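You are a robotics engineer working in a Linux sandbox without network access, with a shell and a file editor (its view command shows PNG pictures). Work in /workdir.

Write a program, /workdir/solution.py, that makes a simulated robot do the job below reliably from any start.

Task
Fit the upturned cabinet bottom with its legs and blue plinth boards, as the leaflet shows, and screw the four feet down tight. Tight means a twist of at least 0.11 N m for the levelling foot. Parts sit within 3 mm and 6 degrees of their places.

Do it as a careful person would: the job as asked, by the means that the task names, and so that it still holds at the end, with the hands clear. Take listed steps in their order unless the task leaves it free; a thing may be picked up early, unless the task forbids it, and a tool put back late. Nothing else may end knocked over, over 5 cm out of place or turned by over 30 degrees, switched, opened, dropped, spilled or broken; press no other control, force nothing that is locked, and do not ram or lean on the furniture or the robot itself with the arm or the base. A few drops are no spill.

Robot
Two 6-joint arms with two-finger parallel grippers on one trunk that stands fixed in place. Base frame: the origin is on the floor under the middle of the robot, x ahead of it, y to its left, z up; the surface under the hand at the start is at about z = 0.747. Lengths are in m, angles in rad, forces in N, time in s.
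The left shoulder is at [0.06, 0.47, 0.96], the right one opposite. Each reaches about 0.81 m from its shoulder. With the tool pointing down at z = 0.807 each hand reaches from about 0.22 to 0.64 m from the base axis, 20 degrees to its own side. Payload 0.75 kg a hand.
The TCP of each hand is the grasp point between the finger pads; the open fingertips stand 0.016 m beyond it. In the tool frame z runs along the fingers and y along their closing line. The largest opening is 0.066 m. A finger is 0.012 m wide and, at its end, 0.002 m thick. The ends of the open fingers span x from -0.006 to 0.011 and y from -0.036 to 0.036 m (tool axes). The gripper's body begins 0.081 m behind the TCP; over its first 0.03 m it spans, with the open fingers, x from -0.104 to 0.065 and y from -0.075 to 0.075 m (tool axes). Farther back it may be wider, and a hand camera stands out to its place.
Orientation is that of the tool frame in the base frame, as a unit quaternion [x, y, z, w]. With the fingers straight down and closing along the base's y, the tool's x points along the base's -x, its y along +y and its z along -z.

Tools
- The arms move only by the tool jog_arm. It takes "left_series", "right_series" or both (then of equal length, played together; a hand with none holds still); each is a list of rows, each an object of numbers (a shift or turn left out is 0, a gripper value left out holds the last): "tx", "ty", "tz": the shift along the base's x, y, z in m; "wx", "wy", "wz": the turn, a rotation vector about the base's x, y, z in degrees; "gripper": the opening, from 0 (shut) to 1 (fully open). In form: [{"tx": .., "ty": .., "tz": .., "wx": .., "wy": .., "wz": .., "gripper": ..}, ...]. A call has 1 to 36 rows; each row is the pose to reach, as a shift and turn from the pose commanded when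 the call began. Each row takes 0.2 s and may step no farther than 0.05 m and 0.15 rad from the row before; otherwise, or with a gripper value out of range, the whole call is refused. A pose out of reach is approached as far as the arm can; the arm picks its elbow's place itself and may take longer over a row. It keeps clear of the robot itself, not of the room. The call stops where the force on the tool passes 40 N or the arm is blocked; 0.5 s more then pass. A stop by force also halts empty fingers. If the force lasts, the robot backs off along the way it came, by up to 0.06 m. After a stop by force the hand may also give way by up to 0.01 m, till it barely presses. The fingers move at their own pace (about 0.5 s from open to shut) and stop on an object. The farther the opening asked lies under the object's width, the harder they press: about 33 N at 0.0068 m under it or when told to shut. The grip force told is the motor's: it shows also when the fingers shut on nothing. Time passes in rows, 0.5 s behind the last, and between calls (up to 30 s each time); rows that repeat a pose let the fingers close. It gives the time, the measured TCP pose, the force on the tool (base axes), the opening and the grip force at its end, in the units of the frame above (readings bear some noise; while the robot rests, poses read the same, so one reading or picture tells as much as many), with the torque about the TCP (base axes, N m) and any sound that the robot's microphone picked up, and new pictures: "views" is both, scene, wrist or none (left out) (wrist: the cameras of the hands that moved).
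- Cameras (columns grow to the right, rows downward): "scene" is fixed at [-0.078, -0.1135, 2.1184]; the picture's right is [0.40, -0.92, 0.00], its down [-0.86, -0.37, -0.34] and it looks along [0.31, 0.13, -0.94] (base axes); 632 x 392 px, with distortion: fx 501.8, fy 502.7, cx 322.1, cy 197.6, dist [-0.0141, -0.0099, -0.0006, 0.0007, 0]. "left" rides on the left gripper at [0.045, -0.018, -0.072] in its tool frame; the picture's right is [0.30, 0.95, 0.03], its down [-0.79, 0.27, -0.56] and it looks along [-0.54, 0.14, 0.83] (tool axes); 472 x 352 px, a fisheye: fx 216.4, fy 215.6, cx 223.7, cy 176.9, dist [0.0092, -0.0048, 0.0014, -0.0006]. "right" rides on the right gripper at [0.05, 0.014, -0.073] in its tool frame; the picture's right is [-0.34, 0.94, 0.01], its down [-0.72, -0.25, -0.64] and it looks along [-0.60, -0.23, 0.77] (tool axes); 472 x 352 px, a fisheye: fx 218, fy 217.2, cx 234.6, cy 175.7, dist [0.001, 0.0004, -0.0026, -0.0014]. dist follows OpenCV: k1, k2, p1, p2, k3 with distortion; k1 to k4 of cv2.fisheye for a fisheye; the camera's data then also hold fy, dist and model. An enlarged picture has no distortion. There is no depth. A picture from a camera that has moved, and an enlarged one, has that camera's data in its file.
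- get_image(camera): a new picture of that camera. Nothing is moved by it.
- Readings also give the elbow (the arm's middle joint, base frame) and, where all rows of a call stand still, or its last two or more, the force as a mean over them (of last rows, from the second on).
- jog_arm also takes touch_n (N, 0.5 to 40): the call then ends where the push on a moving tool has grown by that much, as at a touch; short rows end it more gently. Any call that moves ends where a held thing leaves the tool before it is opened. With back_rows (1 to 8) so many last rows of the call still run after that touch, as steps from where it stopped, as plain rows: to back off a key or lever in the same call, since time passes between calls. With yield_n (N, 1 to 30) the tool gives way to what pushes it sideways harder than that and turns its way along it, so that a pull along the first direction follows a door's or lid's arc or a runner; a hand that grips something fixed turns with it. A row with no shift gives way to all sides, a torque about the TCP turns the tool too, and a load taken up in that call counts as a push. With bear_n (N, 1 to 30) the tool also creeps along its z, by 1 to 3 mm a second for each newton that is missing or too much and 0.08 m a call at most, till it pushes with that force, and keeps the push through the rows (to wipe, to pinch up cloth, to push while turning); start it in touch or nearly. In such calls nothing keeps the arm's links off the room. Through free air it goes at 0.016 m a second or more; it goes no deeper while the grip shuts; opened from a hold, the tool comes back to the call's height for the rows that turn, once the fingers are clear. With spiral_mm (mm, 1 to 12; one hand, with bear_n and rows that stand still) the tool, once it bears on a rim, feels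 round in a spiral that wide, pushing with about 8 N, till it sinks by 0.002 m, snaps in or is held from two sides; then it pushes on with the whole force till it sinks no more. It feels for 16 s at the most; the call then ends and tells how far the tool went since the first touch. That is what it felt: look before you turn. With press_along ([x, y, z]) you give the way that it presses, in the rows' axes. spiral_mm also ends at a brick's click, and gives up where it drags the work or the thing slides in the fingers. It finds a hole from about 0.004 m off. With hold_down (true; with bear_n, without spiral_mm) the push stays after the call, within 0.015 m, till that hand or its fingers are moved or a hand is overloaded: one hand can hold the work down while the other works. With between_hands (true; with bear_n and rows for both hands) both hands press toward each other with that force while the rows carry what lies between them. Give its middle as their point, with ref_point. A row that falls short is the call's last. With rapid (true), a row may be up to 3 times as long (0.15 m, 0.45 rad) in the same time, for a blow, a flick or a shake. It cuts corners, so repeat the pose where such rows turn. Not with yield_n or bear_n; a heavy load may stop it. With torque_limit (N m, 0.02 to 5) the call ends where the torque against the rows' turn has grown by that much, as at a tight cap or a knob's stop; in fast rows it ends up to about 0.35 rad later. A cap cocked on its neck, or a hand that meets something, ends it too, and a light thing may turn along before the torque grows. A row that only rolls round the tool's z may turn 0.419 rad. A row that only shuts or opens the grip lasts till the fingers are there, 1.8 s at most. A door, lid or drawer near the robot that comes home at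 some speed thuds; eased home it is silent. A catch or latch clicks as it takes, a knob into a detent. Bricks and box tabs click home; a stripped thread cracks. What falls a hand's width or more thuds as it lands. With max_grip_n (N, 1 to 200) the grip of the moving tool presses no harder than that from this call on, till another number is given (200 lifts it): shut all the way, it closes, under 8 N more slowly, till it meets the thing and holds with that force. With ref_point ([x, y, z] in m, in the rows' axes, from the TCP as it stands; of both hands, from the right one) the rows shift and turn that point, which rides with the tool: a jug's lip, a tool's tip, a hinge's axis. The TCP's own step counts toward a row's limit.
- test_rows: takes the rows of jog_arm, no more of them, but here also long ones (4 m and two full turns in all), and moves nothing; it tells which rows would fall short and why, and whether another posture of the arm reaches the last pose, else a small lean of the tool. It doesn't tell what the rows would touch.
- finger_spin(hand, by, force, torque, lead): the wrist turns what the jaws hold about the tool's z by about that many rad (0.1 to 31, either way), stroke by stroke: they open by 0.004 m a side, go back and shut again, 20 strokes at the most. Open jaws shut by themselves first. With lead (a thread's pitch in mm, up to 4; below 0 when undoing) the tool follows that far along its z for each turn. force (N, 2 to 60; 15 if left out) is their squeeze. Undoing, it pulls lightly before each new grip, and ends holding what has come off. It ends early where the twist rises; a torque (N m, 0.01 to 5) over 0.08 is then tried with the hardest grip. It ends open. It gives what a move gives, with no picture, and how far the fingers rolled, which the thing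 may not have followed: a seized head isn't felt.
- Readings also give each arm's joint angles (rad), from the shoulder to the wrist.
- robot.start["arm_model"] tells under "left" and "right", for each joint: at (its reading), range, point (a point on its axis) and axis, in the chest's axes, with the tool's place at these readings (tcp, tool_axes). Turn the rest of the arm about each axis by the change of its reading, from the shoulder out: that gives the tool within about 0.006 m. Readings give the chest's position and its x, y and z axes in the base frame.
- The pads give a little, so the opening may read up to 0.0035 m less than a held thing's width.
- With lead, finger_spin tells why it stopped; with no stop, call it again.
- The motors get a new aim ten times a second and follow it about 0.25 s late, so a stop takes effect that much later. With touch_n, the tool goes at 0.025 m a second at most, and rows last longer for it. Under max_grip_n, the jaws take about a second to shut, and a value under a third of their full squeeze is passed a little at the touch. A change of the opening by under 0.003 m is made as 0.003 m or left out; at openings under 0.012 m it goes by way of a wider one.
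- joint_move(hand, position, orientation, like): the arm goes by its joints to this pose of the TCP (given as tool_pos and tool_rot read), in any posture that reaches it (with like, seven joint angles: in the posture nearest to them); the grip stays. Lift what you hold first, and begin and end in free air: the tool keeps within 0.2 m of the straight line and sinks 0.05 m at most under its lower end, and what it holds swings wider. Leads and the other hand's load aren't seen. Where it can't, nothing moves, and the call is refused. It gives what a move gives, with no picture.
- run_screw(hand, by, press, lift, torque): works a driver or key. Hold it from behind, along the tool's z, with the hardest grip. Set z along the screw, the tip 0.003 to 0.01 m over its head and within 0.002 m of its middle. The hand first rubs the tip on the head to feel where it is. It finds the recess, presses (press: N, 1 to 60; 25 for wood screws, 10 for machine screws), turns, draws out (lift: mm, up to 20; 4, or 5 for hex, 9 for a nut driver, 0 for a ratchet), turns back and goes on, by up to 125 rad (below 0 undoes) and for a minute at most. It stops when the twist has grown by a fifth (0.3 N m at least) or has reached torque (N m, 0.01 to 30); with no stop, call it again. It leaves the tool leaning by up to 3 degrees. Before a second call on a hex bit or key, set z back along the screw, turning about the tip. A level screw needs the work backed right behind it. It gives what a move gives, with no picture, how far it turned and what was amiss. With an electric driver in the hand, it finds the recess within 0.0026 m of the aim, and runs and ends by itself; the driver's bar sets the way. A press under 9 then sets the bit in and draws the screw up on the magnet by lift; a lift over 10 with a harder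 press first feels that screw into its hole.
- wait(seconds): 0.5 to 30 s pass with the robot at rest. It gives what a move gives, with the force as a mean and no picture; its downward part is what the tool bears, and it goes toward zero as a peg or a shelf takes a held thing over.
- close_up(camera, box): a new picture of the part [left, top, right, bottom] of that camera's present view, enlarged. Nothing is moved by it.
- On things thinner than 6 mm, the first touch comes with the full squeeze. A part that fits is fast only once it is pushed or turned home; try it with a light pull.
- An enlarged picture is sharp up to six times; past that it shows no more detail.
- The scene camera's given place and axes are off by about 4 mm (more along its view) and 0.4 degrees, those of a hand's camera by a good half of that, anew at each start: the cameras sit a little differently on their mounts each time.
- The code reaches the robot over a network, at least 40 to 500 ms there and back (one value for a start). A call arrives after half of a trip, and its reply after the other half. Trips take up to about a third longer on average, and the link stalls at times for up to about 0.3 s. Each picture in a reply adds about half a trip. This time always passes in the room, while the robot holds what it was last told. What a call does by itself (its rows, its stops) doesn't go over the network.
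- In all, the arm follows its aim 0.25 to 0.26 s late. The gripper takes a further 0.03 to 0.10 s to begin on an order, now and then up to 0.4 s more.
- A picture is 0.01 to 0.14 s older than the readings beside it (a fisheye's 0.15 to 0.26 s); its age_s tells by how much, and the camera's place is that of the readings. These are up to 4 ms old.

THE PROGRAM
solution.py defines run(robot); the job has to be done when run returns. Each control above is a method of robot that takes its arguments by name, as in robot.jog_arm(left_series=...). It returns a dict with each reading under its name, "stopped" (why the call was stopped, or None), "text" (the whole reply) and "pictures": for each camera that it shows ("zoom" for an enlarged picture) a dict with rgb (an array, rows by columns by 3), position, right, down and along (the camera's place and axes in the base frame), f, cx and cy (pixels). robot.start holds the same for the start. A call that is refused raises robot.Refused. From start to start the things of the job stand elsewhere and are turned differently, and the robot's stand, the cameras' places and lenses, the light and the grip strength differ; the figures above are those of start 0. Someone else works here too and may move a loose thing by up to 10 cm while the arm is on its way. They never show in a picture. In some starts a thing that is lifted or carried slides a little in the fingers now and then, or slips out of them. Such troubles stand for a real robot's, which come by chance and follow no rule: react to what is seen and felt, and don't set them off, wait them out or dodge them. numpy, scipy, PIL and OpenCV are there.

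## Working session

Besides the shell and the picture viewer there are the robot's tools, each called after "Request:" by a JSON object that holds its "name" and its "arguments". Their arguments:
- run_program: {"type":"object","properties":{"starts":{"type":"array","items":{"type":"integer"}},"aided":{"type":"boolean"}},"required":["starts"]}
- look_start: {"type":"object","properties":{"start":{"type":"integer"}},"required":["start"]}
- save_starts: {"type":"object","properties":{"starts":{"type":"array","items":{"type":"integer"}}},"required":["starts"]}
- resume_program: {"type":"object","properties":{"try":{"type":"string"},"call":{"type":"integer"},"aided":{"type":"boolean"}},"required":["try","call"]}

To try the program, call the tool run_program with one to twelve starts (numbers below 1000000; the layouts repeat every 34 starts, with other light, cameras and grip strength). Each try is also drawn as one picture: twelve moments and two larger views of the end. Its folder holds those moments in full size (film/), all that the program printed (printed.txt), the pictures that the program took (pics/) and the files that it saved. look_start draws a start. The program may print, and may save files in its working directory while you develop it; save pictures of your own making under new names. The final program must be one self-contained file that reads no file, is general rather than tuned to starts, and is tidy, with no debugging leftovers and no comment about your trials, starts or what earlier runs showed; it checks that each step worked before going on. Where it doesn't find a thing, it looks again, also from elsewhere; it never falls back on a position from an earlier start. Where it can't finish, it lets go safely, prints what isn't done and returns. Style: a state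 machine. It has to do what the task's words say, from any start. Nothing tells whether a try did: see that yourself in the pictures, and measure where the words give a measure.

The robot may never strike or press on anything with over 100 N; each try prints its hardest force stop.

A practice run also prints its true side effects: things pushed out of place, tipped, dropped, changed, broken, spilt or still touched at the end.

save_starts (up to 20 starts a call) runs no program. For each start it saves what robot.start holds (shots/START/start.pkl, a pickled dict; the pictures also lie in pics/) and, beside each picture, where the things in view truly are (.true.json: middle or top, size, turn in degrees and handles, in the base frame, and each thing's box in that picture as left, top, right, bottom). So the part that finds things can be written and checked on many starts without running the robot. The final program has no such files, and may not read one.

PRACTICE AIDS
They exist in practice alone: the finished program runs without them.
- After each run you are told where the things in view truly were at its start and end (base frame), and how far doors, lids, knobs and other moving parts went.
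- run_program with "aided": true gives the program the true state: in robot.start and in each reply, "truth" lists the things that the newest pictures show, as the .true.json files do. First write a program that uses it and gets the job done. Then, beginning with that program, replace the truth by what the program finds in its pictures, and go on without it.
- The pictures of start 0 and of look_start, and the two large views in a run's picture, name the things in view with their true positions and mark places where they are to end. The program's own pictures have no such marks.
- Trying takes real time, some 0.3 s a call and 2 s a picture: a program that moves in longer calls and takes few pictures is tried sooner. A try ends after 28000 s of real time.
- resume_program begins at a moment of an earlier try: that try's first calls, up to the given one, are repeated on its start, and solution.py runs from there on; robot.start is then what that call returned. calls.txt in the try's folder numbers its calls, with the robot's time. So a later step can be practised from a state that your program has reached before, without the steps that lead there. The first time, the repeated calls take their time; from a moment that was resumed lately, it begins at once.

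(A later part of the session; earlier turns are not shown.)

```bash
cd /workdir && sed -n 1,330p src/i_job.py
```

```text
# ---------------------------------------------------------------- the job

# Arm, point looked at (mm on the panel), distance, and turn of the view against the panel.
STATIONS = (('left', 60, 110, 0.28, -45), ('left', 240, 80, 0.38, 10), ('left', 340, 30, 0.36, -85),
            ('right', -20, 60, 0.32, 0), ('right', -220, 60, 0.36, 0), ('right', -320, -10, 0.34, 80))
SAFE_HEIGHT = 0.115
HOVER = 0.04
GOOD_FIT = 0.55
THREAD_PITCH = 3 * MM
TWIST = 0.17
TIME_LIMIT = 6000

# The pushes in newtons with which a part is tried in its place, and then sent home.
PUSHES = dict(socket=(8, 22, 30), leg=(8, 22, 30), long=(5, 9, 15, 24), short=(3.5, 4.5, 8, 14), foot=(4,))


class Job:
    """The state machine: each state is a method that returns the next one."""

    def __init__(self, robot):
        self.arms = {side: Arm(robot, side) for side in ('left', 'right')}
        self.arms['left'].other, self.arms['right'].other = self.arms['right'], self.arms['left']
        self.kit = Kit()
        self.arm = self.arms['left']
        self.level = 0.9
        self.sightings = []
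        self.surveys = self.reviews = self.faults = 0
        self.slot = self.part = self.move = self.spot = None
        self.rng = np.random.default_rng(1)

    # ---- moving

    def use(self, arm):
        """Makes this arm the working one, and parks the other over its own side."""
        other = self.arm = arm.other
        park = pose(rot(0.5 * np.sign(other.chain.shoulder[1]) * Z) @ DOWN,
                    other.chain.shoulder * [1, 1.2, 1] + [0.2, 0, 0.16])
        if norm(gap(other.T, park)[:3]) > 0.05:
            self.travel(park)
        self.arm = arm

    def travel(self, T, width=None):
        """Goes to a pose over all that stands on the table; tells whether it got there."""
        arm, riders = self.arm, hand_points(FULL_OPEN)[0]
        if arm.held is not None:
            riders = np.r_[riders, apply(inv(arm.T) @ arm.carried, self.shape.corners)]
        return not arm.swing(T, riders, self.level, width)['stopped']

    def withdraw(self, distance=HOVER):
        return not self.arm.line(shift(-distance * way_in(self.arm.T)) @ self.arm.T, 0.008)['stopped']

    def hover(self, goal, height, tries=3):
        """Holds the carried part over a goal."""
        self.arm.poise(self.arm.tool_for(shift(height * Z) @ goal), point=self.tip, within=1.1 * MM, tries=tries)

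    def press(self, goal, force, step, stop=-4 * MM):
        """Pushes the carried part down to so far over a goal; tells how high it ends."""
        self.arm.push(self.arm.tool_for(shift(stop * Z) @ goal), self.tip, force, step)
        return self.offset(goal)[2]

    def ease_in(self, goal, end, room):
        """Dips one end of a short board into its groove, eases that long board outward, and lets the other end down."""
        arm, dip, outward = self.arm, turn(end * 4.5 * DEG * Y), shift(end * room * X)
        self.hover(goal @ inv(outward) @ dip, self.depth + 9 * MM, tries=4)
        self.press(goal @ inv(outward) @ dip, PUSHES['short'][0], 3.5 * MM, self.depth)
        for _ in range(2):
            arm.line(arm.tool_for(shift(self.depth * Z) @ goal @ outward @ dip), 0.002)
        arm.line(arm.tool_for(shift((self.depth - 4.5 * MM) * Z) @ goal @ outward), 0.0015, free=False)

    def offset(self, goal):
        return gap(goal, self.arm.carried, at(goal, self.leads.mean(0)))

    def lead_offsets(self):
        return apply(self.arm.carried, self.leads) - apply(self.move.goal, self.leads)

    @property
    def leads(self):
        return self.slot.leads * self.kit.k * MM

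    @property
    def depth(self):
        return self.slot.depth * self.kit.k * MM

    @property
    def tip(self):
        """The carried part's leading point in the tool's frame."""
        return at(inv(self.arm.T) @ self.arm.carried, self.leads.mean(0))

    @property
    def shape(self):
        return self.kit.shapes[self.part.kind]

    @property
    def grasps(self):
        return self.kit.grasps(self.part.kind)

    @property
    def holding(self):
        return -5 * MM < self.arm.width - self.grasps.width < (15 if self.move.skew else 2.5) * MM

    # ---- seeing

    def sight_panel(self, view, fit):
        """Keeps a view of the panel for the calibration, if the fit is a good one."""
        if fit.score < 0.7 or fit.count < 120:
            return False
        T = fit.T if fit.T[1, 0] > 0 else fit.T @ turn(np.pi * Z)
        self.sightings.append((view, inv(T) @ view.T, self.kit.k, fit.noise()))
        self.calibrate(T if len(self.sightings) == 1 else self.kit.P)
        return True

    def calibrate(self, guess):
        """Finds the panel's pose and the kit's scale that suit all sightings best, and both arms' errors."""
        def surprises(x):
            P, found, last = pose(rot(x[3] * Z), x[:3]), [[(x[4] - 0.96) / 0.04]], {}
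            for arm in self.arms.values():
                arm.calibration.reset()
            for view, camera, k, noise in self.sightings:
                calibration, q = view.arm.calibration, view.arm.chain.angles(view.reading)
                calibration.moved(q - last.get(view.arm, q))
                last[view.arm] = q
                measured = P @ pose(camera[:3, :3], camera[:3, 3] * x[4] / k)
                found.append(calibration.update(view.reading, measured, noise, P[:3, 3]))
                view.T = calibration.camera(view.reading)
            return np.concatenate(found)
        x = np.r_[guess[:3, 3], heading(guess[:3, 0]), self.kit.k]
        for _ in range(2):
            now = surprises(x)
            slope = np.array([surprises(x + step) - now for step in 1e-4 * np.eye(5)]).T / 1e-4
            x = x - np.linalg.lstsq(slope, now, rcond=None)[0]
        surprises(x)
        self.kit.settle(pose(rot(x[3] * Z), x[:3]), x[4])
        self.level = x[2] + SAFE_HEIGHT

    def fix(self, views, others, work=None):
        """Corrects the working arm's calibration by where its camera sees the work."""
        arm, P, work = self.arm, self.kit.P, work or self.kit.work()
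        pivot = at(P, work.middle)
        doubt = 2 * arm.calibration.doubt(arm.reading, pivot) + covariance(0.5 * MM, 0.002)
        fit = search(work, P, views, doubt, others, tries=3000, keep=3)
        if fit.score < 0.5 and fit.count > 150:
            wide = search(work, P, views, doubt + SLIDE, others, tries=30000)
            if wide.score > max(fit.score + 0.12, 0.55):
                fit = wide
                for each in self.arms.values():
                    each.calibration.loosen()
        if fit.score < 0.45 or fit.count < 80:
            return False
        arm.calibration.update(arm.reading, P @ inv(fit.T) @ arm.camera, fit.noise(), pivot)
        for view in views:
            view.T = arm.camera
        return True

    def fit_part(self, T, views, spread, others=Solids(), tries=6000):
        """The fit of the present part round a pose. A foot is round, so its turn is kept as it was."""
        if self.part.kind != 'foot':
            return search(self.shape, T, views, spread, others, tries)
        fit = search(self.shape, T, views, spread + covariance(0, [0, 0, 0.2], T[:3, :3]), others, tries)
        fit.T = fit.T @ turn((T[:3, 2] @ gap(fit.T, T)[3:]) * Z)
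        return fit

    def locate(self, views, spread):
        """The fit of the present part where it lies.

        A socket looks much the same after a quarter turn, and only the bore tells a leg's ends apart."""
        kit, part = self.kit, self.part
        others = kit.solids(part).near(part.T[:3, 3], 0.15)
        fit = self.fit_part(part.T, views, spread, others)
        if fit.score < 0.65:
            fit = better(fit, self.fit_part(part.T, views, spread + covariance(2 * MM, 0.13), others, 20000))
        if part.kind == 'socket':
            fit = better(fit, self.fit_part(fit.T @ turn(np.pi / 2 * Z), views, spread, others))
        if part.kind == 'leg':
            fit.T = max(fit.T, fit.T @ self.shape.flip, key=lambda T: bore_shows(kit, T, views, others))
        return fit

    def check_hand(self):
        """Sees how the part sits in the hand, and the hand over the work; gives the wide and the close view."""
        arm = self.arm
        whole = arm.look()
        close = arm.zoom(np.r_[apply(self.move.goal, self.shape.corners), apply(arm.carried, self.shape.corners)], 40)
        spread = covariance([4 * MM, 1.0 * MM, 5 * MM], [0.02, 0.07, 0.02], arm.T[:3, :3])
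        fit = self.fit_part(arm.carried, [close], spread)
        for swing in (0, -18, 18, -36, 36):
            if fit.score < GOOD_FIT + 0.07 * (swing == 0):
                swung = nudge(arm.carried, np.r_[0, 0, 0, swing * DEG * arm.T[:3, 1]], at(arm.T, PAD))
                fit = better(fit, self.fit_part(swung, [close], (3 if swing else 8) * spread, tries=20000))
        if fit.score > 0.45:
            arm.held = inv(arm.camera) @ fit.T
        self.fix([whole, close], self.shape.solids.moved(arm.carried) + self.kit.loose_solids(self.part))
        return [whole, close]

    def sight_opening(self, views):
        """The goal, moved as far as the parts that it goes into sit off their places, and how far these close in."""
        kit, goal = self.kit, self.move.goal
        points = apply(shift(self.depth * Z) @ goal, self.leads)
        shifts = np.zeros_like(points)
        for i, mate in enumerate(map(kit.mate, points)):
            if mate:
                home, shape = kit.homes(mate)[0], kit.shapes[mate.kind]
                others = kit.work(mate).solids.moved(kit.P) + self.shape.solids.moved(self.arm.carried)
                if mate.kind == 'long':
                    play = covariance([MM, 1.2 * MM, 0.3 * MM], [0.012, 0.004, 0.012], kit.P[:3, :3])
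                    fit = search(shape, home, views, play, others)
                else:
                    sway = 2.5 if self.slot.kind == 'foot' else 1.0
                    play = covariance([0.7 * MM * sway, 0.7 * MM * sway, 0.2 * MM], [0.005 * sway ** 2] * 2 + [0.01])
                    fit = refine(shape, home, views[1:], play, others, (4 * sway, 3 * sway, 2 * sway, 2, 1.5))
                shifts[i] = (at(fit.T @ inv(home), points[i]) - points[i]) * [1, 1, 0] * (fit.score > 0.5)
        arms = points - points.mean(0)
        yaw = np.cross(arms, shifts).sum(0) / ((arms ** 2).sum() + 1e-9)
        return nudge(goal, np.r_[shifts.mean(0), yaw], points.mean(0)), -(shifts * unit(arms)).sum()

    def peek(self):
        """Sights the opening from aside, since a foot in the hand hides its leg."""
        self.hover(shift(-0.03 * unit(self.arm.T[:3, 0] * [1, 1, 0])) @ self.move.goal, self.depth + 0.016, tries=1)
        return self.sight_opening(self.check_hand())[0]

    def look_into(self, leg):
        """A view of one end of a leg that lies."""
        arm, axis = self.arm, unit(leg.T[:3, 2] * [1, 1, 0])
        ends = (-1, 1) if abs(leg.T[2, 2]) < 0.2 else (np.sign(leg.T[2, 2]),)
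        poses = np.array([arm.vantage(self.kit.middle(leg) + end * 0.15 * axis, 0.19, heading(axis) + side * np.pi / 2)
                          for end in ends for side in (-1, 1)])
        costs = pose_costs(arm, poses, self.kit.terrain(), FULL_OPEN, 0)
        if np.isfinite(costs.min()):
            self.travel(poses[costs.argmin()], FULL_OPEN)
        return arm.zoom(apply(leg.T, self.shape.corners), 45)

    def feel_rim(self, opening):
        """The height at which a foot's stem stands on its leg, beside the bore."""
        beside = shift(8 * MM * self.kit.P[:3, 0]) @ opening
        self.hover(beside, self.depth + 4.5 * MM, tries=2)
        height = self.press(beside, PUSHES['foot'][0], 3.5 * MM, self.depth - 5 * MM)
        self.arm.relax()
        return height

    def scan(self, views, spot=None, radius=0.0):
        """Adds the missing parts that these views show."""
        kit = self.kit
        scout = Scout(kit, views, spot, radius)
        fitted = [kit.shapes[s.kind].solids.moved(kit.homes(s)[0]) for s in kit.slots if s.done]
        scout.explain(sum(fitted, kit.loose_solids()))
        kit.loose += scout.find(kit.missing())

    def let_down(self):
        self.kit.letdowns.append((self.part.kind, self.kit.middle(self.part), self.part.T @ self.move.grasp))

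    def lose(self, spot):
        """Gives up what was known of the present part, and looks for it round a spot."""
        self.kit.loose.remove(self.part)
        self.arm.held, self.spot = None, spot
        return self.inspect

    # ---- planning

    def slot_costs(self, costs):
        """A foot's place counts only where the hand can go on to turn it."""
        if self.slot.kind != 'foot':
            return costs
        lengths = run_lengths(np.isfinite(costs))
        return costs + np.where(lengths > 2, 6 / np.maximum(lengths, 1), np.inf)

    def stops(self, part, terrain, lying):
        kit = self.kit
        tilts = (0,) + LYING[part.kind] * (lying and part.kind in ('socket', 'leg', 'foot'))
        places = [resting_places(part.kind, kit.shapes[part.kind], kit.P, kit.k, terrain, tilt) for tilt in tilts]
        stops, tolls = map(np.concatenate, zip(*places))
        if part.kind in ('leg', 'foot'):
            roll = heading(part.T[2]) - np.pi / 2
            stops = stops @ turn((wrap(roll, np.pi / (12 if part.kind == 'foot' else 2)) - roll) * Z)
        return stops, tolls

    def first_move(self, part, terrain, poses, onward, goals, margin=16 * MM, skew=0.0):
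        """The cheapest move to one of these poses, of which the first so many are goals."""
        kit, arms, grasps = self.kit, list(self.arms.values()), self.kit.grasps(part.kind)
        opening, squared = min(grasps.width + margin, FULL_OPEN), nudge(part.T, np.r_[0, 0, 0, skew * Z], kit.middle(part))
        costs = onward + cost_table(arms, grasps, squared[None], terrain, opening) + np.tile(kit.shunning(squared @ grasps.poses), 2)
        costs += max(0, 4 - part.evidence) - (part is self.part) + 2 * (opening < grasps.opening)
        if skew:
            costs += 2 + abs(skew) * (3 + 15 * angle_between(poses[:, 2:3, :3], part.T[2, :3]))
            costs[:goals] = np.inf
        i, arm, j = np.unravel_index(costs.argmin(), (len(poses), len(arms), len(grasps.poses)))
        twist = inv(part.T) @ squared
        return Move(costs.min(), arms[arm], twist @ grasps.poses[j], opening, poses[i] @ inv(twist), i < goals, skew)

    def plan(self, part, effort):
        """The first move of the cheapest way to the slot: at effort 0 straight there, at 1 also by way of
        places where the part stands, at 2 also by those where it lies, and with cramped or skew grasps."""
        kit, arms = self.kit, list(self.arms.values())
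        grasps, terrain, goals = kit.grasps(part.kind), kit.terrain(part), kit.homes(self.slot)
        if kit.started(self.slot, part):
            goals = goals[[norm(gap(goals, part.T)[:, 3:]).argmin()]]
            if part.kind == 'foot':
                return plan_stroke(arms, grasps, part.T, goals[0], terrain)
        poses = goals
        onward = 1.5 * self.slot_costs(cost_table(arms, grasps, goals, terrain, grasps.width + 9 * MM, self.slot.rise * MM))
        if effort:
            stops, tolls = self.stops(part, terrain, effort > 1)
            between = cost_table(arms, grasps, stops, terrain, grasps.opening)
            poses, onward = np.r_[goals, stops], np.r_[onward, onward_costs(onward, between, tolls)]
        manners = [(16, 0)] + [(9, 0), (20, -15), (20, 15), (24, -30), (24, 30), (24, 45)] * (effort > 1)
        return min((self.first_move(part, terrain, poses, onward, len(goals), margin * MM, skew * DEG)
                    for margin, skew in manners), key=lambda move: move.cost)

    # ---- states

    def gauge(self):
        """Measures how each camera sits on its hand, if need be against other backgrounds."""
        for arm in self.arms.values():
            arm.grip(FULL_OPEN)
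            for yaw in (0.6, -0.6, 1.2, 0):
                if arm.gauge():
                    break
                self.use(arm)
                self.travel(arm.vantage(np.array([0.4, arm.chain.shoulder[1] / 3, 0.775]), 0.36, yaw))
        return self.seek_panel

    def seek_panel(self):
        for side, x, y in (('left', 0.45, 0.1), ('left', 0.58, 0.1), ('left', 0.45, 0.3), ('right', 0.45, -0.1)):
            self.use(self.arms[side])
            self.travel(self.arm.vantage(np.array([x, y, 0.775]), 0.38, 0), FULL_OPEN)
            view = self.arm.look()
            if self.sight_panel(view, find_panel(view, self.kit.shapes['panel'], 0.775)):
                return self.survey
        return self.finish

    def survey(self):
```

```bash
cd /workdir && sed -n 331,630p src/i_job.py
```

```text
        """Looks over the whole kit; the first time it also calibrates, later it looks from other places."""
        kit, first = self.kit, self.surveys == 0
        views = [s[0] for s in self.sightings if first]
        for side, *station in STATIONS:
            x, y, distance, yaw = station + (not first) * self.rng.normal(size=4) * [50, 60, 0.02, 30]
            self.use(self.arms[side])
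            arm = self.arm
            self.travel(arm.vantage(kit.point(x, y), distance, heading(kit.P[:3, 0]) + (yaw - 90) * DEG), FULL_OPEN)
            view = arm.look()
            views.append(view)
            panel, doubt = kit.shapes['panel'], 2 * arm.calibration.doubt(arm.reading, kit.P[:3, 3])
            if not first:
                self.fix([view], kit.loose_solids())
            elif not self.sight_panel(view, search(panel, kit.P, [view], doubt, tries=30000)):
                self.sight_panel(view, find_panel(view, panel, kit.P[2, 3]))
        if first:
            kit.leaflet = find_leaflet(kit, views)
        self.surveys += 1
        kit.loose = list(filter(kit.slot_of, kit.loose))
        self.scan(views)
        return self.choose

    def inspect(self):
        """Looks round one spot from three sides."""
        self.use(min(self.arms.values(), key=lambda arm: norm(arm.chain.shoulder - self.spot) - 0.05 * (arm is self.arm)))
        arm, views = self.arm, []
        outward = heading(self.spot - arm.chain.shoulder) + self.rng.uniform(-0.3, 0.3)
        for yaw, distance in ((-1.2, 0.24), (0, 0.28), (1.2, 0.24)):
            target = np.r_[self.spot[:2], self.kit.P[2, 3]] - 0.03 * rot((outward + yaw) * Z) @ X
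            self.travel(arm.vantage(target, distance, outward + yaw), FULL_OPEN)
            views.append(arm.look())
            self.fix(views[-1:], self.kit.loose_solids())
        self.scan(views, self.spot, 0.16)
        return self.choose

    def choose(self):
        """Plans the next move for the first open slot. Parts that lie on the panel come first.

        All feet are started before one is tightened, since that twist rocks the other legs."""
        kit = self.kit
        slot = self.slot = min((s for s in kit.slots if not s.done), key=lambda s: s.turned > 300 * DEG, default=None)
        if slot is None:
            return self.review
        if self.arm.clock > TIME_LIMIT or slot.moves > 70:
            return self.finish
        slot.moves += 1
        parts = [part for part in kit.loose if part.kind == slot.kind and kit.slot_of(part) in (slot, None)]
        for group in (list(filter(kit.slot_of, parts)), list(filter(kit.on_panel, parts)), parts):
            for effort, enough in enumerate((5, 14, np.inf)):
                moves = [self.plan(part, effort) for part in group]
                if any(move.cost < enough for move in moves):
                    self.move, self.part = min(zip(moves, group), key=lambda pair: pair[0].cost)
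                    return self.approach
        for self.part in parts:
            if not self.part.inspected and not kit.slot_of(self.part):
                return self.lose(kit.middle(self.part))
        return self.survey if self.surveys < 8 else self.finish

    def approach(self):
        """Brings the open hand over the part, and looks until the part stays where the hand expects it."""
        self.use(self.move.arm)
        arm, part, planned = self.arm, self.part, self.part.T
        if part.kind == 'leg' and abs(part.T[2, 2]) < 0.7:
            if self.locate([self.look_into(part)], covariance(6 * MM, 0.1)).T[:3, 2] @ part.T[:3, 2] < 0:
                part.T = part.T @ self.shape.flip
                return self.choose
        way = way_in(part.T @ self.move.grasp)
        self.travel(shift(-1.3 * HOVER * way) @ part.T @ self.move.grasp, self.move.opening)
        tilt = 0.04 if part.T[2, 2] > 0.999 else 0.12
        if self.kit.slot_of(part):
            self.fix([arm.look()], self.kit.loose_solids())
        for attempt in range(5):
            fit = self.locate([arm.zoom(apply(part.T, self.shape.corners), 45)], covariance(6 * MM, [tilt, tilt, 0.08]))
            if fit.score < GOOD_FIT:
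                break
            step, change = gap(part.T, fit.T, self.kit.middle(part)), gap(planned, fit.T, self.kit.middle(part))
            part.T, part.evidence = fit.T, max(part.evidence, 4)
            if norm(change[:3]) > 0.015 or norm(change[3:]) > 0.2:
                return self.choose
            if attempt and norm(step[:3]) < 2.5 * MM:
                return self.grasp
            arm.poise(shift(-0.8 * HOVER * way) @ part.T @ self.move.grasp, way)
        self.let_down()
        return self.verify if self.kit.slot_of(part) else self.lose(self.kit.middle(part))

    def grasp(self):
        arm, part, T = self.arm, self.part, self.part.T @ self.move.grasp
        if arm.descend(T, way_in(T)):
            arm.grip(0)
            if self.holding:
                meant = inv(self.move.grasp)
                across_pads = gap(meant, inv(arm.T) @ part.T, np.zeros(3)) * [1, 0, 1, 0, 1, 0]
                arm.held = inv(arm.calibration.bracket()) @ nudge(meant, across_pads, np.zeros(3))
                return self.centre if self.move.final and self.kit.slot_of(part) else self.carry
            arm.grip(self.move.opening)
        self.withdraw()
        self.let_down()
        return self.choose

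    def carry(self):
        arm, move = self.arm, self.move
        above = shift((0.02 + move.final * self.depth) * Z) @ move.goal
        arrived = self.withdraw() and self.travel(arm.tool_for(above))
        if not arrived and self.holding:
            self.travel(arm.tool_for(above))
        if not self.holding:
            return self.lose(arm.T[:3, 3])
        self.check_hand()
        return self.enter if move.final else self.set_down

    def stow(self):
        """Picks a free place for the part in the hand."""
        arm, terrain = self.arm, self.kit.terrain(self.part)
        stops, tolls = self.stops(self.part, terrain, True)
        costs = pose_costs(arm, arm.tool_for(stops), terrain, self.move.opening) + tolls + 6 * (stops[:, 2, 2] < 0.99)
        costs += self.rng.uniform(0, 0.5, len(costs)) + 3 * (norm(stops[:, :3, 3] - self.move.goal[:3, 3]) < 0.02)
        self.move.goal, self.move.final = stops[costs.argmin()], False
        return self.carry

    def set_down(self):
        """Lowers the part until it stands; where it meets something too soon, another place is tried."""
        self.slot.moves += 1
        self.hover(self.move.goal, 6 * MM + 9 * MM * (self.part.kind in NESTS), tries=2)
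        height = self.press(self.move.goal, 2.5, 3.5 * MM, -8 * MM)
        if not self.holding:
            return self.lose(self.arm.T[:3, 3])
        return self.release if height < 6 * MM or self.slot.moves > 60 else self.stow

    def enter(self):
        """Lines the part up with its opening, and feels and sees whether it goes in."""
        arm, slot, goal, hidden = self.arm, self.slot, self.move.goal, self.slot.kind == 'foot'
        attempt = slot.tries % 9
        slot.tries += 1
        if attempt == 8 or norm(gap(arm.carried @ self.move.grasp, arm.T)[3:]) > 18 * DEG:
            return self.stow
        opening = self.peek() if hidden else goal
        self.hover(opening, self.depth + 8 * MM, tries=1)
        views = self.check_hand()
        opening, pinch = (opening, 0) if hidden else self.sight_opening(views)
        mouth = self.feel_rim(opening) if hidden else self.depth
        aim = shift((attempt + 1) // 3 * 0.9 * MM * rot(2.4 * slot.tries * Z) @ X) @ opening
        if slot.kind == 'short':
            self.ease_in(aim, (-1) ** slot.tries, max(pinch / 2 + 0.8 * MM, 0))
        else:
            self.hover(aim, mouth + 4.5 * MM, tries=4)
        height = self.press(aim, PUSHES[slot.kind][0] * (1 + attempt / 8), 3.5 * MM, mouth - 7 * MM)
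        self.part.T = shift(height * Z) @ aim
        if not self.holding:
            return self.slipped
        if len(self.leads) > 1:
            self.check_hand()
            height = self.lead_offsets()[:, 2].max()
        if height > mouth - (1.8 if hidden else 2.5) * MM:
            return self.back_out
        slot.turned = 0.0
        return self.centre if hidden else self.seat

    def centre(self):
        """Brings a part that stands in its slot upright, and to the slot's middle."""
        arm, goal = self.arm, self.move.goal
        self.part.T = shift(self.offset(goal)[2] * Z) @ goal
        for _ in range(3):
            if norm(self.lead_offsets()[:, :2]).max() > (0.7 if self.reviews else 2) * MM:
                arm.line(arm.tool_for(self.part.T), 0.002)
        if not self.reviews:
            return self.screw if self.slot.kind == 'foot' else self.seat
        self.press(goal, 3, 3 * MM)
        return self.release

    def seat(self):
        """Pushes the part home, and harder only while it is seen to go straight."""
        goal = self.move.goal
        aim = shift(gap(self.part.T, goal)[2] * Z) @ self.part.T
        for force in PUSHES[self.slot.kind][1:]:
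            height = self.press(aim, force, 5 * MM)
            if not self.holding:
                return self.slipped
            if height > 2 * MM:
                self.check_hand()
            if self.offset(goal)[2] < 2 * MM:
                return self.release
            if norm(self.lead_offsets()[:, :2]).max() > 2.2 * MM:
                break
        return self.back_out

    def back_out(self):
        arm = self.arm
        arm.relax()
        arm.line(shift((self.depth + 8 * MM - self.offset(self.move.goal)[2]) * Z) @ arm.T, 0.005)
        return self.enter if self.holding else self.slipped

    def slipped(self):
        """The part has left the hand at its slot."""
        self.part.T, self.arm.held = shift(self.depth / 3 * Z) @ self.move.goal, None
        self.arm.grip(self.grasps.width + 9 * MM)
        self.withdraw()
        return self.verify

    def screw(self):
        """Turns the foot as far as the arm can, or until it takes the full twist; the nearer that is, the slower."""
        arm, slot, T = self.arm, self.slot, self.part.T
        first = arm.carried
        start = arm.tool_for(pose(rot(heading(first[:3, 0]) * Z), T[:3, 3]))

        def helix(angles):
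            return shift(np.outer(angles / (2 * np.pi), -THREAD_PITCH * Z)) @ sweep(start, T[:3, 3], angles)
        count = max(6, 3 + stroke_lengths(arm, helix(FULL_TURN), self.kit.terrain(self.part), self.grasps.width + 9 * MM)[3])
        angles = [a for i, a in enumerate(FULL_TURN[1:count]) if i % 2 or slot.turned + a > 800 * DEG]
        if slot.twists:
            angles = np.union1d(angles, np.arange(1, 16) * DEG)
        stopped = arm.wind(helix(np.array(angles)), self.tip, PUSHES['foot'][0], torque_limit=TWIST)['stopped']
        turned = wrap(heading(first[:3, 0]) - heading(arm.carried[:3, 0]) - 170 * DEG) + 170 * DEG
        slot.turned += turned
        slot.twists = ('torque' in str(stopped)) * (1 + slot.twists * (turned < 35 * DEG))
        return self.release

    def release(self):
        arm = self.arm
        arm.relax()
        self.part.T, arm.held = arm.carried, None
        arm.grip(max(arm.width, self.grasps.width) + 9 * MM)
        self.withdraw()
        if self.move.skew:
            return self.lose(self.kit.middle(self.part))
        return self.verify if self.move.final and (self.part.kind != 'foot' or self.slot.twists > 1) else self.choose

    def verify(self):
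        """Sees whether the part stands in its slot and how far in, if need be from other sides."""
        arm, kit, part, slot = self.arm, self.kit, self.part, self.slot
        outward = heading(kit.middle(part) - arm.chain.shoulder)
        for yaw in (0, -0.8, 0.8):
            if yaw:
                self.travel(arm.vantage(kit.middle(part), 0.2, outward + yaw), FULL_OPEN)
            views = [arm.look(), arm.zoom(apply(part.T, self.shape.corners), 60)]
            self.fix(views, kit.loose_solids())
            fit = self.locate(views, covariance([2 * MM, 2 * MM, 6 * MM], 0.03))
            if fit.score > 0.48:
                break
        else:
            return self.lose(kit.middle(part))
        part.T, misfit = fit.T, kit.misfit(slot, fit.T)
        fast = slot.twists > 1 if part.kind == 'foot' else abs(misfit[5]) < 4 * DEG
        if fast and norm(misfit[:2]) < 2.5 * MM and abs(misfit[2]) < 2.2 * MM and norm(misfit[3:5]) < 4 * DEG:
            slot.done = True
            kit.loose.remove(part)
        return self.choose

    def review(self):
        """Measures feet and boards against the panel from two sides, and reopens the slots of those that are off."""
        kit, views = self.kit, []
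        self.use(self.arms['left'])
        arm, base = self.arm, kit.work(edged=('socket',))
        for x, yaw in ((75, -140), (-75, -40)):
            self.travel(arm.vantage(kit.point(x, 0, 40), 0.25, heading(kit.P[:3, 0]) + yaw * DEG), FULL_OPEN)
            pair = [arm.look(), arm.zoom(np.array([kit.point(1.3 * x, y, 70) for y in (-75, 75)]), 30)]
            views += pair * self.fix(pair, Solids(), base)
        self.reviews += 1
        for kinds in (('foot',), ('long', 'short')):
            for slot in [slot for slot in kit.slots if slot.kind in kinds]:
                self.part = Part(slot.kind, kit.homes(slot)[0], 9, True)
                spread = covariance([2.5 * MM, 2.5 * MM, 0.6 * MM], [0.03, 0.03, 0.015])
                fit = self.fit_part(self.part.T, views, spread, kit.work(slot).solids.moved(kit.P) + kit.loose_solids())
                if fit.score > 0.4 and norm(kit.misfit(slot, fit.T)[:3]) > (1.1 + 0.2 * self.reviews) * MM:
                    self.part.T, slot.done = fit.T, False
                    kit.loose.append(self.part)
            if kit.loose:
                return self.choose if self.reviews < 7 else self.finish
        return self.finish

    def recover(self):
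        """After a call that failed: puts away what the hand holds, and looks afresh."""
        if self.arm.held is not None:
            self.part.T = self.arm.carried
            return self.release if self.kit.slot_of(self.part) else self.stow
        return self.survey if self.sightings and self.faults < 5 else self.finish

    def finish(self):
        self.use(self.arm.other)
        self.use(self.arm.other)


def run(robot):
    job = Job(robot)
    state = job.gauge
    while state and job.faults < 10:
        try:
            state = state()
        except (robot.Refused, ValueError, IndexError, cv2.error) as fault:
            print(f'The step "{state.__name__}" failed: {fault}')
            job.faults += 1
            state = job.recover
    undone = [slot.name for slot in job.kit.slots if not slot.done]
    print('Not done: ' + ', '.join(undone) if undone else 'All parts are fitted and the feet are tight.')
```

```bash
cd /workdir && cat src/d_kin.py src/e_arm.py
```

```text
# ---------------------------------------------------------------- the arms' kinematics

class Chain:
    """One arm. Its angles are heading, shoulder lift, elbow bend, forearm roll, wrist bend and spin."""

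    SOFTNESS = np.array([3.2, 3.2, 2.4, 14, 9.5, 14]) * 1e-3

    def __init__(self, model, chest):
        points = np.array(model['point']) + chest
        self.shoulder = points[1]
        self.upper = norm(points[3] - points[1])
        self.fore = norm(points[5] - points[3])
        self.hand = norm(np.array(model['tcp']) + chest - points[5])
        self.reach = self.upper + self.fore - 7 * MM
        self.low = np.array([-2.6, 0.17, 0.0, -1.9, 0.3, -2.95])
        self.high = np.array([2.6, 2.6, 2.6, 1.9, 2.1, 2.95])

    def wrist(self, T):
        return T[..., :3, 3] - self.hand * T[..., :3, 2]

    def angles(self, T, spare=1e-6):
        """Inverse kinematics with the elbow up; a pose out of reach gets the arm all but stretched."""
        w = self.wrist(T) - self.shoulder
        a, b = self.upper, self.fore
        d = np.clip(norm(w), 0.05, a + b - spare)
        head = heading(w)
        bend = np.arccos((d * d - a * a - b * b) / (2 * a * b))
        lift = np.arctan2(w[..., 2], norm(w[..., :2])) + np.arctan2(b * np.sin(bend), a + b * np.cos(bend))
        forearm = rot(head[..., None] * Z) @ rot((bend - lift)[..., None] * Y)
        M = np.swapaxes(forearm, -1, -2) @ T[..., :3, :3]
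        pitch = np.arccos(np.clip(M[..., 0, 2], -1, 1))
        roll = np.arctan2(M[..., 1, 2], -M[..., 2, 2])
        spin = np.arctan2(M[..., 0, 1], -M[..., 0, 0])
        return np.stack([head, lift, bend, roll, pitch, spin], -1)

    def links(self, q):
        """The frames at the six joints, their axes, and the tool's pose."""
        q = np.asarray(q, float)
        frames, axes = [], []
        T = shift(self.shoulder)
        for i, (length, axis) in enumerate(((0, Z), (0, -Y), (self.upper, Y), (self.fore, X), (0, Y), (0, X))):
            T = T @ shift(length * X) @ turn(q[..., i, None] * axis)
            frames.append(T)
            axes.append(T[..., :3, :3] @ axis)
        return np.stack(frames, -3), np.stack(axes, -2), T @ shift(self.hand * X) @ turn(np.pi / 2 * Y)

    def tool(self, q):
        return self.links(q)[2]

    def sag(self, q):
        """How far the arm's own weight pulls each joint from its command."""
        frames, axes, T = self.links(q)
        joints = frames[..., :3, 3]
        masses = ((0.8, 1, (joints[..., 1, :] + joints[..., 2, :]) / 2),
                  (0.6, 2, (joints[..., 2, :] + joints[..., 3, :]) / 2),
                  (0.9, 5, at(T, (-0.01, 0, -0.11))))
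        torque = sum(mass * (np.arange(6) <= last) * (np.cross(p[..., None, :] - joints, -9.8 * Z) * axes).sum(-1)
                     for mass, last, p in masses)
        return torque * self.SOFTNESS

    def levers(self, T, point):
        """How a point of the tool moves with each joint."""
        frames, axes, T = self.links(self.angles(T))
        return np.cross(axes, at(T, point) - frames[:, :3, 3])

    def slack(self, T):
        """How far, in metres of reach, a pose lies inside what the arm can do."""
        q = self.angles(T)
        limits = 0.2 * np.minimum(q - self.low, self.high - q)[..., [0, 1, 3, 4, 5]].min(-1)
        wrist = self.wrist(T)
        distance, off_trunk = norm(wrist - self.shoulder), norm(wrist * [1, 0.5, 0]) - 0.17
        return np.min([self.reach - distance, distance - 0.2, off_trunk, limits], 0)


SLIDE = covariance([15 * MM, 15 * MM, MM], [0.004, 0.004, 0.05])


class Calibration:
    """Kalman filter for what lies between an arm's readings and the world that the cameras see.

    The state holds the joints' offsets, the pose of the stand, that of the camera on its
    bracket, and a remainder that only lasts while the arm stays where it is."""

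    LASTING = np.r_[0.025, 0.015, 0.015, 0.045, 0.045, 0.04, [7 * MM] * 3, [0.007] * 3, [3 * MM] * 3, [0.004] * 3]
    PASSING = np.array([1.5, 1.5, 2.0, 4.0, 4.0, 5.0]) * 1e-3
    PIVOT = np.array([0.45, 0.1, 0.78])

    def __init__(self, chain, mount):
        self.chain, self.mount, self.prior = chain, mount, np.r_[self.LASTING, self.PASSING]
        self.reset()

    def remount(self, mount):
        self.mount, self.prior[12:15] = mount, 0.4 * MM
        self.reset()

    def reset(self):
        self.state = np.zeros(24)
        self.spread = np.diag(self.prior ** 2)

    def tool(self, reading, state=None):
        x = self.state if state is None else state
        q = self.chain.angles(reading)
        T = self.chain.tool(q + x[..., :6] + x[..., 18:]) @ inv(self.chain.tool(q)) @ reading
        return nudge(T, x[..., 6:12], self.PIVOT)

    def bracket(self, state=None):
        return nudge(self.mount, (self.state if state is None else state)[..., 12:18])

    def camera(self, reading, state=None):
        return self.tool(reading, state) @ self.bracket(state)

    def reading_for(self, T, rounds=4):
        reading = T
        for _ in range(rounds):
            reading = reading @ inv(self.tool(reading)) @ T
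        return reading

    def moved(self, joint_change):
        keep = np.r_[np.ones(18), np.full(6, np.exp(-norm(joint_change) / 0.5 - 0.02))]
        self.state = self.state * keep
        self.spread = self.spread * np.outer(keep, keep)
        self.spread[18:, 18:] += np.diag(self.PASSING ** 2 * (1 - keep[18:] ** 2))

    def loosen(self):
        """Allows for the kit having slid on the table."""
        self.spread[6:12, 6:12] += SLIDE

    def slope(self, reading, pivot):
        cameras = self.camera(reading, self.state + 1e-5 * np.eye(24))
        return gap(self.camera(reading), cameras, pivot).T / 1e-5

    def doubt(self, reading, pivot):
        """The covariance of where the camera sees a thing at the pivot."""
        H = self.slope(reading, pivot)
        return H @ self.spread @ H.T

    def update(self, reading, camera, noise, pivot):
        """Takes in a measured pose of the camera; gives the surprise in standard deviations."""
        start = self.state
        for _ in range(3):
            H = self.slope(reading, pivot)
            expected = H @ self.spread @ H.T + noise
            gain = self.spread @ H.T @ np.linalg.inv(expected)
            surprise = gap(self.camera(reading), camera, pivot) + H @ (self.state - start)
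            self.state = start + gain @ surprise
        self.spread = (np.eye(24) - gain @ H) @ self.spread
        self.spread = (self.spread + self.spread.T) / 2
        return np.linalg.solve(np.linalg.cholesky(expected), surprise)


# ---------------------------------------------------------------- one arm with its gripper and camera

FULL_OPEN = 0.066
STRAIGHT_ELBOW = 0.2
DOWN = np.diag([-1.0, 1.0, -1.0])
DEAD_BAND = np.array([4.5, 11.5, 7.0, 2.3, 1.0, 6.0]) * 1e-3

# The ends of a finger's straight edges in millimetres, in the tool's frame with y counted from the pad.
FINGER_EDGES = np.array([[(-1.53, 0, 15.01), (-27.18, 7.01, -56.71)], [(-1.5, 0, 15.62), (8.0, 0, 15.74)],
                         [(8.55, 1.75, 15.41), (17.24, 20.81, -28.21)], [(1.08, 2.12, -5.17), (-17.66, 7.17, -57.69)],
                         [(2.76, 2.22, -5.39), (10.69, 6.05, -44.87)], [(-16.0, 7.07, -56.01), (3.0, 7.21, -56.02)]])


def finger_wires(width):
    rows = []
    for side in (-1, 1):
        for a, b in (FINGER_EDGES * MM + width / 2 * Y) * [1, side, 1]:
            points = a + np.outer(spaced(0.08, 0.92, min(0.14, 2.5 * MM / norm(b - a))), b - a)
            rows.append(rows_of(points, unit(b - a), -side * Y, -side * Y, 0))
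    return Shape(edges=np.vstack(rows), faces=rows_of([(0.05, 0, -0.07)], Z, ANY))


def finger_section(z):
    """Lowest x, highest x and thickness of a finger at this place along the tool."""
    d = 16 * MM - z
    return -2 * MM - 0.35 * d, 9.5 * MM + 0.23 * d, min(2.2 * MM + 0.43 * d, 30 * MM)


def finger_solids(width):
    solids = Solids()
    ends = np.array([16, 10, 3, -5, -15, -27, -42, -60]) * MM
    for z1, z0 in zip(ends, ends[1:]):
        x0, x1, thick = finger_section(z0)
        for side in (-1, 1):
            solids += Solids.box((x0, side * (width / 2 + (16 * MM - z1) / 11), z0),
                                 (x1, side * (width / 2 + thick), z1 + MM))
    for side in (-1, 1):
        solids += Solids.box((-15 * MM, side * (width / 2 + 2 * MM), -81 * MM), (15 * MM, side * 75 * MM, -57 * MM))
    return solids


class Arm:
    """Moves one hand to poses given in the world that the cameras see."""

    def __init__(self, robot, side):
        self.robot, self.side, self.other = robot, side, None
        start = robot.start
        self.chain = Chain(start['arm_model'][side], np.array(start['chest position']))
        self.play, self.held = np.zeros(6), None
        self.reading = self._read(start)
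        self.told_mount = inv(self.reading) @ View(start['pictures'][side]).T
        self.calibration = Calibration(self.chain, self.told_mount)
        self._absorb(start)
        self._anchor()
        self.first_posture = self.posture
        self.lens = self._view(start['pictures'][side])

    def _read(self, reply):
        return pose(Rotation.from_quat(reply[self.side + '_tool_rot']).as_matrix(), reply[self.side + '_tool_pos'])

    def _absorb(self, reply):
        before, self.reading = self.reading, self._read(reply)
        self.calibration.moved(self.chain.angles(self.reading) - self.chain.angles(before))
        self.clock, self.width = reply['clock'], reply[self.side + '_gripper_width']
        self.force = np.array(reply[self.side + '_force'])
        self.posture = [float(angle) for angle in reply[self.side + '_joint angles']]

    @property
    def T(self):
        return self.calibration.tool(self.reading)

    @property
    def camera(self):
        return self.calibration.camera(self.reading)

    def slack(self, T):
        return self.chain.slack(self.calibration.reading_for(T))

    def _command(self, q, play):
        return self.chain.tool(q + play - self.chain.sag(q))

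    def _anchor(self):
        """Takes the place where the arm has come to rest as the one that it was sent to."""
        self.command, self.load = self._command(self.chain.angles(self.reading), self.play), 0.0

    def jog(self, steps, width=None, **options):
        """Plays rows given as steps from the present command, and keeps track of that command."""
        rows = [dict(zip(('tx', 'ty', 'tz', 'wx', 'wy', 'wz'), map(float, np.r_[s[:3], s[3:] / DEG]))) for s in steps]
        if width is not None:
            rows[0]['gripper'] = float(np.clip(width / FULL_OPEN, 0, 1))
        reply = self.robot.jog_arm(**{self.side + '_series': rows}, **options)
        self._absorb(reply)
        self.command = nudge(self.command, np.asarray(steps[-1], float))
        if reply['stopped']:
            self.other._absorb(reply)
            for arm in (self, self.other):
                arm.play = arm.play / 2
                arm._anchor()
        return reply

    def follow(self, joints, width=None, free=True, **options):
        """Moves through these joint readings, making up for the joints' friction and sag."""
        plays = [self.play]
        for change in np.diff(np.r_[[self.chain.angles(self.reading)], joints], axis=0):
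            plays.append(np.clip(plays[-1] + 8 * change, -DEAD_BAND, DEAD_BAND))
        path = [self.command]
        for command in self._command(joints, np.array(plays[1:])):
            last, step = path[-1], gap(path[-1], command)
            n = int(np.ceil(max(norm(step[:3]) / 0.048, norm(step[3:]) / 0.145, 0.1)))
            path += [nudge(last, step * i / n) for i in range(1, n + 1)]
        for i in range(1, len(path), 36):
            reply = self.jog(gap(self.command, np.array(path[i:i + 36])), width, **options)
            if reply['stopped']:
                return reply
        self.play = plays[-1]
        if free and abs(self.force[2]) < 9:
            error = gap(self.chain.tool(joints[-1]), self.reading)
            self.command = nudge(self.command, (0.7 if norm(error[:3]) < 4 * MM else 0.9) * error)
        return reply

    def joints(self, T, spare=4.5 * MM):
        return self.chain.angles(self.calibration.reading_for(T), spare)

    def unlock(self):
        """Brings an elbow or wrist that has passed its straight position back to the posture of the start."""
        if self.posture[3] < STRAIGHT_ELBOW + 0.02 or abs(self.posture[4]) > 2.3 or self.posture[5] < 0:
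            T = self.chain.tool(self.chain.angles(shift(0.04 * Z) @ self.reading, 0.025))
            self._absorb(self.robot.joint_move(
                hand=self.side, position=T[:3, 3].tolist(), like=self.first_posture[:6] + [0.0],
                orientation=Rotation.from_matrix(T[:3, :3]).as_quat().tolist()))
            self._anchor()

    def straight(self, T, pace, start=None):
        """The joint readings along a straight line to a pose, at so much a row."""
        here = self.T if start is None else start
        step = gap(here, T)
        n = int(np.ceil(max(norm(step[:3]) / pace, norm(step[3:]) / min(0.12, 8 * pace), 0.1)))
        return self.joints(nudge(here, np.outer(np.arange(1, n + 1) / n, step)))

    def swing(self, T, riders, level, width=None):
        """Goes to a pose by the joints, keeping these points of the tool over a level on the way."""
        def raised(poses):
            return shift(np.maximum(level - apply(poses, riders)[..., 2].min(-1), 0)[..., None] * Z) @ poses
        self.unlock()
        here = self.T
        a, b = self.joints(raised(here)), self.joints(raised(T))
        n = int(abs(b - a) @ [17, 17, 12, 6, 6, 7] / 1.3) + 1
        across = self.calibration.tool(self.chain.tool(a + np.outer(np.arange(1, n + 1) / n, b - a)))
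        return self.follow(np.r_[self.straight(raised(here), 0.02), self.joints(raised(across), 0.012),
                                 self.straight(T, 0.02, raised(T))], width)

    def vantage(self, target, distance, yaw):
        """A pose from which the camera has the target in the part of its picture that the fingers leave free."""
        mount = self.calibration.mount
        outward = rot(heading(target - self.chain.shoulder) * Z) @ -Y
        R = rot(np.outer(np.arange(0, 61, 5) * DEG, outward)) @ rot(yaw * Z) @ DOWN
        poses = pose(R, target - R @ at(mount, distance * unit(np.array([0, -0.33, 1]))))
        return poses[np.minimum(self.slack(poses), 0.015).argmax()]

    def line(self, T, pace=0.02, width=None, **options):
        return self.follow(self.straight(T, pace), width, **options)

    def poise(self, T, way=-Z, point=(0, 0, 0), within=1.5 * MM, tries=3):
        """Comes to a pose with every joint already turning as it will along the way beyond."""
        q = self.joints(T)
        onward = self.joints(shift(5 * MM * way) @ T) - q
        run_up = onward + np.where(onward < -2e-4, -1, 1) * (0.4 * DEAD_BAND + 0.003)
        for _ in range(tries):
            lead_in = self.straight(self.chain.tool(q - run_up) @ inv(self.chain.tool(q)) @ T, 0.015)[:-1]
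            if self.follow(np.r_[lead_in, q - np.outer([1, 1, 0.6, 0.3, 0, 0], run_up)])['stopped']:
                break
            error = gap(self.T, T, at(self.T, point))
            if norm(np.cross(error[:3], way)) < within and abs(error[:3] @ way) < 3 * MM and norm(error[3:]) < 0.7 * DEG:
                break
            if self.force @ way < -12:
                break

    def descend(self, T, way):
        """Goes along the way to a pose, with a second go if it ends off it; tells whether it got there."""
        for _ in range(2):
            stopped = self.line(T, 0.008, free=False)['stopped']
            short = gap(self.T, T)[:3] @ way
            if stopped or (short > 3 * MM and self.force @ way < -9):
                return False
            self._anchor()
            if abs(short) < 2.5 * MM:
                break
        return short < 5 * MM

    def push(self, T, point, force, step):
        """Goes down toward a pose, pressing harder where it is held up, up to this force.

        Each joint is led by what the force bends it, so that nothing is shoved sideways."""
        levers = self.chain.levers(T, point) @ -Z
        bend = levers * self.chain.SOFTNESS
        stiffness = 1 / (levers @ bend)
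        left = (at(self.T, point) - at(T, point))[2]
        for _ in range(40):
            if self.load >= force or left < 0:
                break
            stride = min(step, (force - self.load) / stiffness + MM, left + MM)
            q = self.joints(shift((left - stride / 2) * Z) @ T) + bend * (self.load + stiffness * stride / 2)
            if self.follow(np.array([q, q]), free=False)['stopped']:
                break
            before, left = left, (at(self.T, point) - at(T, point))[2]
            self.load = max(0.0, self.load + stiffness * (stride - before + left))

    def wind(self, poses, point, force, **options):
        """Goes through these poses while bearing down on a point of the tool with this force."""
        bend = np.array([self.chain.levers(T, point) @ -Z for T in poses]) * self.chain.SOFTNESS
        return self.follow(self.joints(poses) + force * bend, free=False, **options)

    def relax(self):
        """Stops pressing, and stays where it is."""
        self.play, self.load = np.zeros(6), 0.0
        step = gap(self.command, self._command(self.chain.angles(self.reading), self.play))
        self.jog(np.outer([0.33, 0.67, 1], step))

    def grip(self, width, **options):
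        return self.jog(np.zeros((2, 6)), width, **options)

    @property
    def carried(self):
        """The pose of the part in the hand; held is that pose as the camera sees it."""
        return self.camera @ self.held

    def tool_for(self, T):
        return T @ inv(self.held) @ inv(self.calibration.bracket())

    def _view(self, picture):
        view = View(picture)
        view.arm = self
        view.reading = self.reading = view.T @ inv(self.told_mount)
        view.shade(finger_solids(self.width).moved(inv(self.calibration.bracket())))
        view.T = self.camera
        return view

    def look(self):
        self.lens = self._view(self.robot.get_image(camera=self.side)['pictures'][self.side])
        return self.lens

    def gauge(self):
        """Measures by the fingers how the camera truly sits on the hand; tells whether it saw them."""
        view = self.look()
        view.T, view.riders = self.told_mount, Solids()
        fit = search(finger_wires(self.width), pose(), [view], covariance(2.7 * MM, 0.005), tries=8000)
        if fit.score > 0.72:
            self.calibration.remount(inv(fit.T) @ self.told_mount)
        return fit.score > 0.72

    def zoom(self, points, margin=12):
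        """An enlarged picture that holds these points."""
        self.lens.T = self.camera
        uv = np.clip(self.lens.project(points), 0, self.lens.size)
        half = np.clip((uv.max(0) - uv.min(0)).max() / 2 + margin, 60, 172)
        middle = np.clip((uv.max(0) + uv.min(0)) / 2, half, self.lens.size - half)
        box = [int(c) for c in np.r_[middle - half, middle + half]]
        return self._view(self.robot.close_up(camera=self.side, box=box)['pictures']['zoom'])
```

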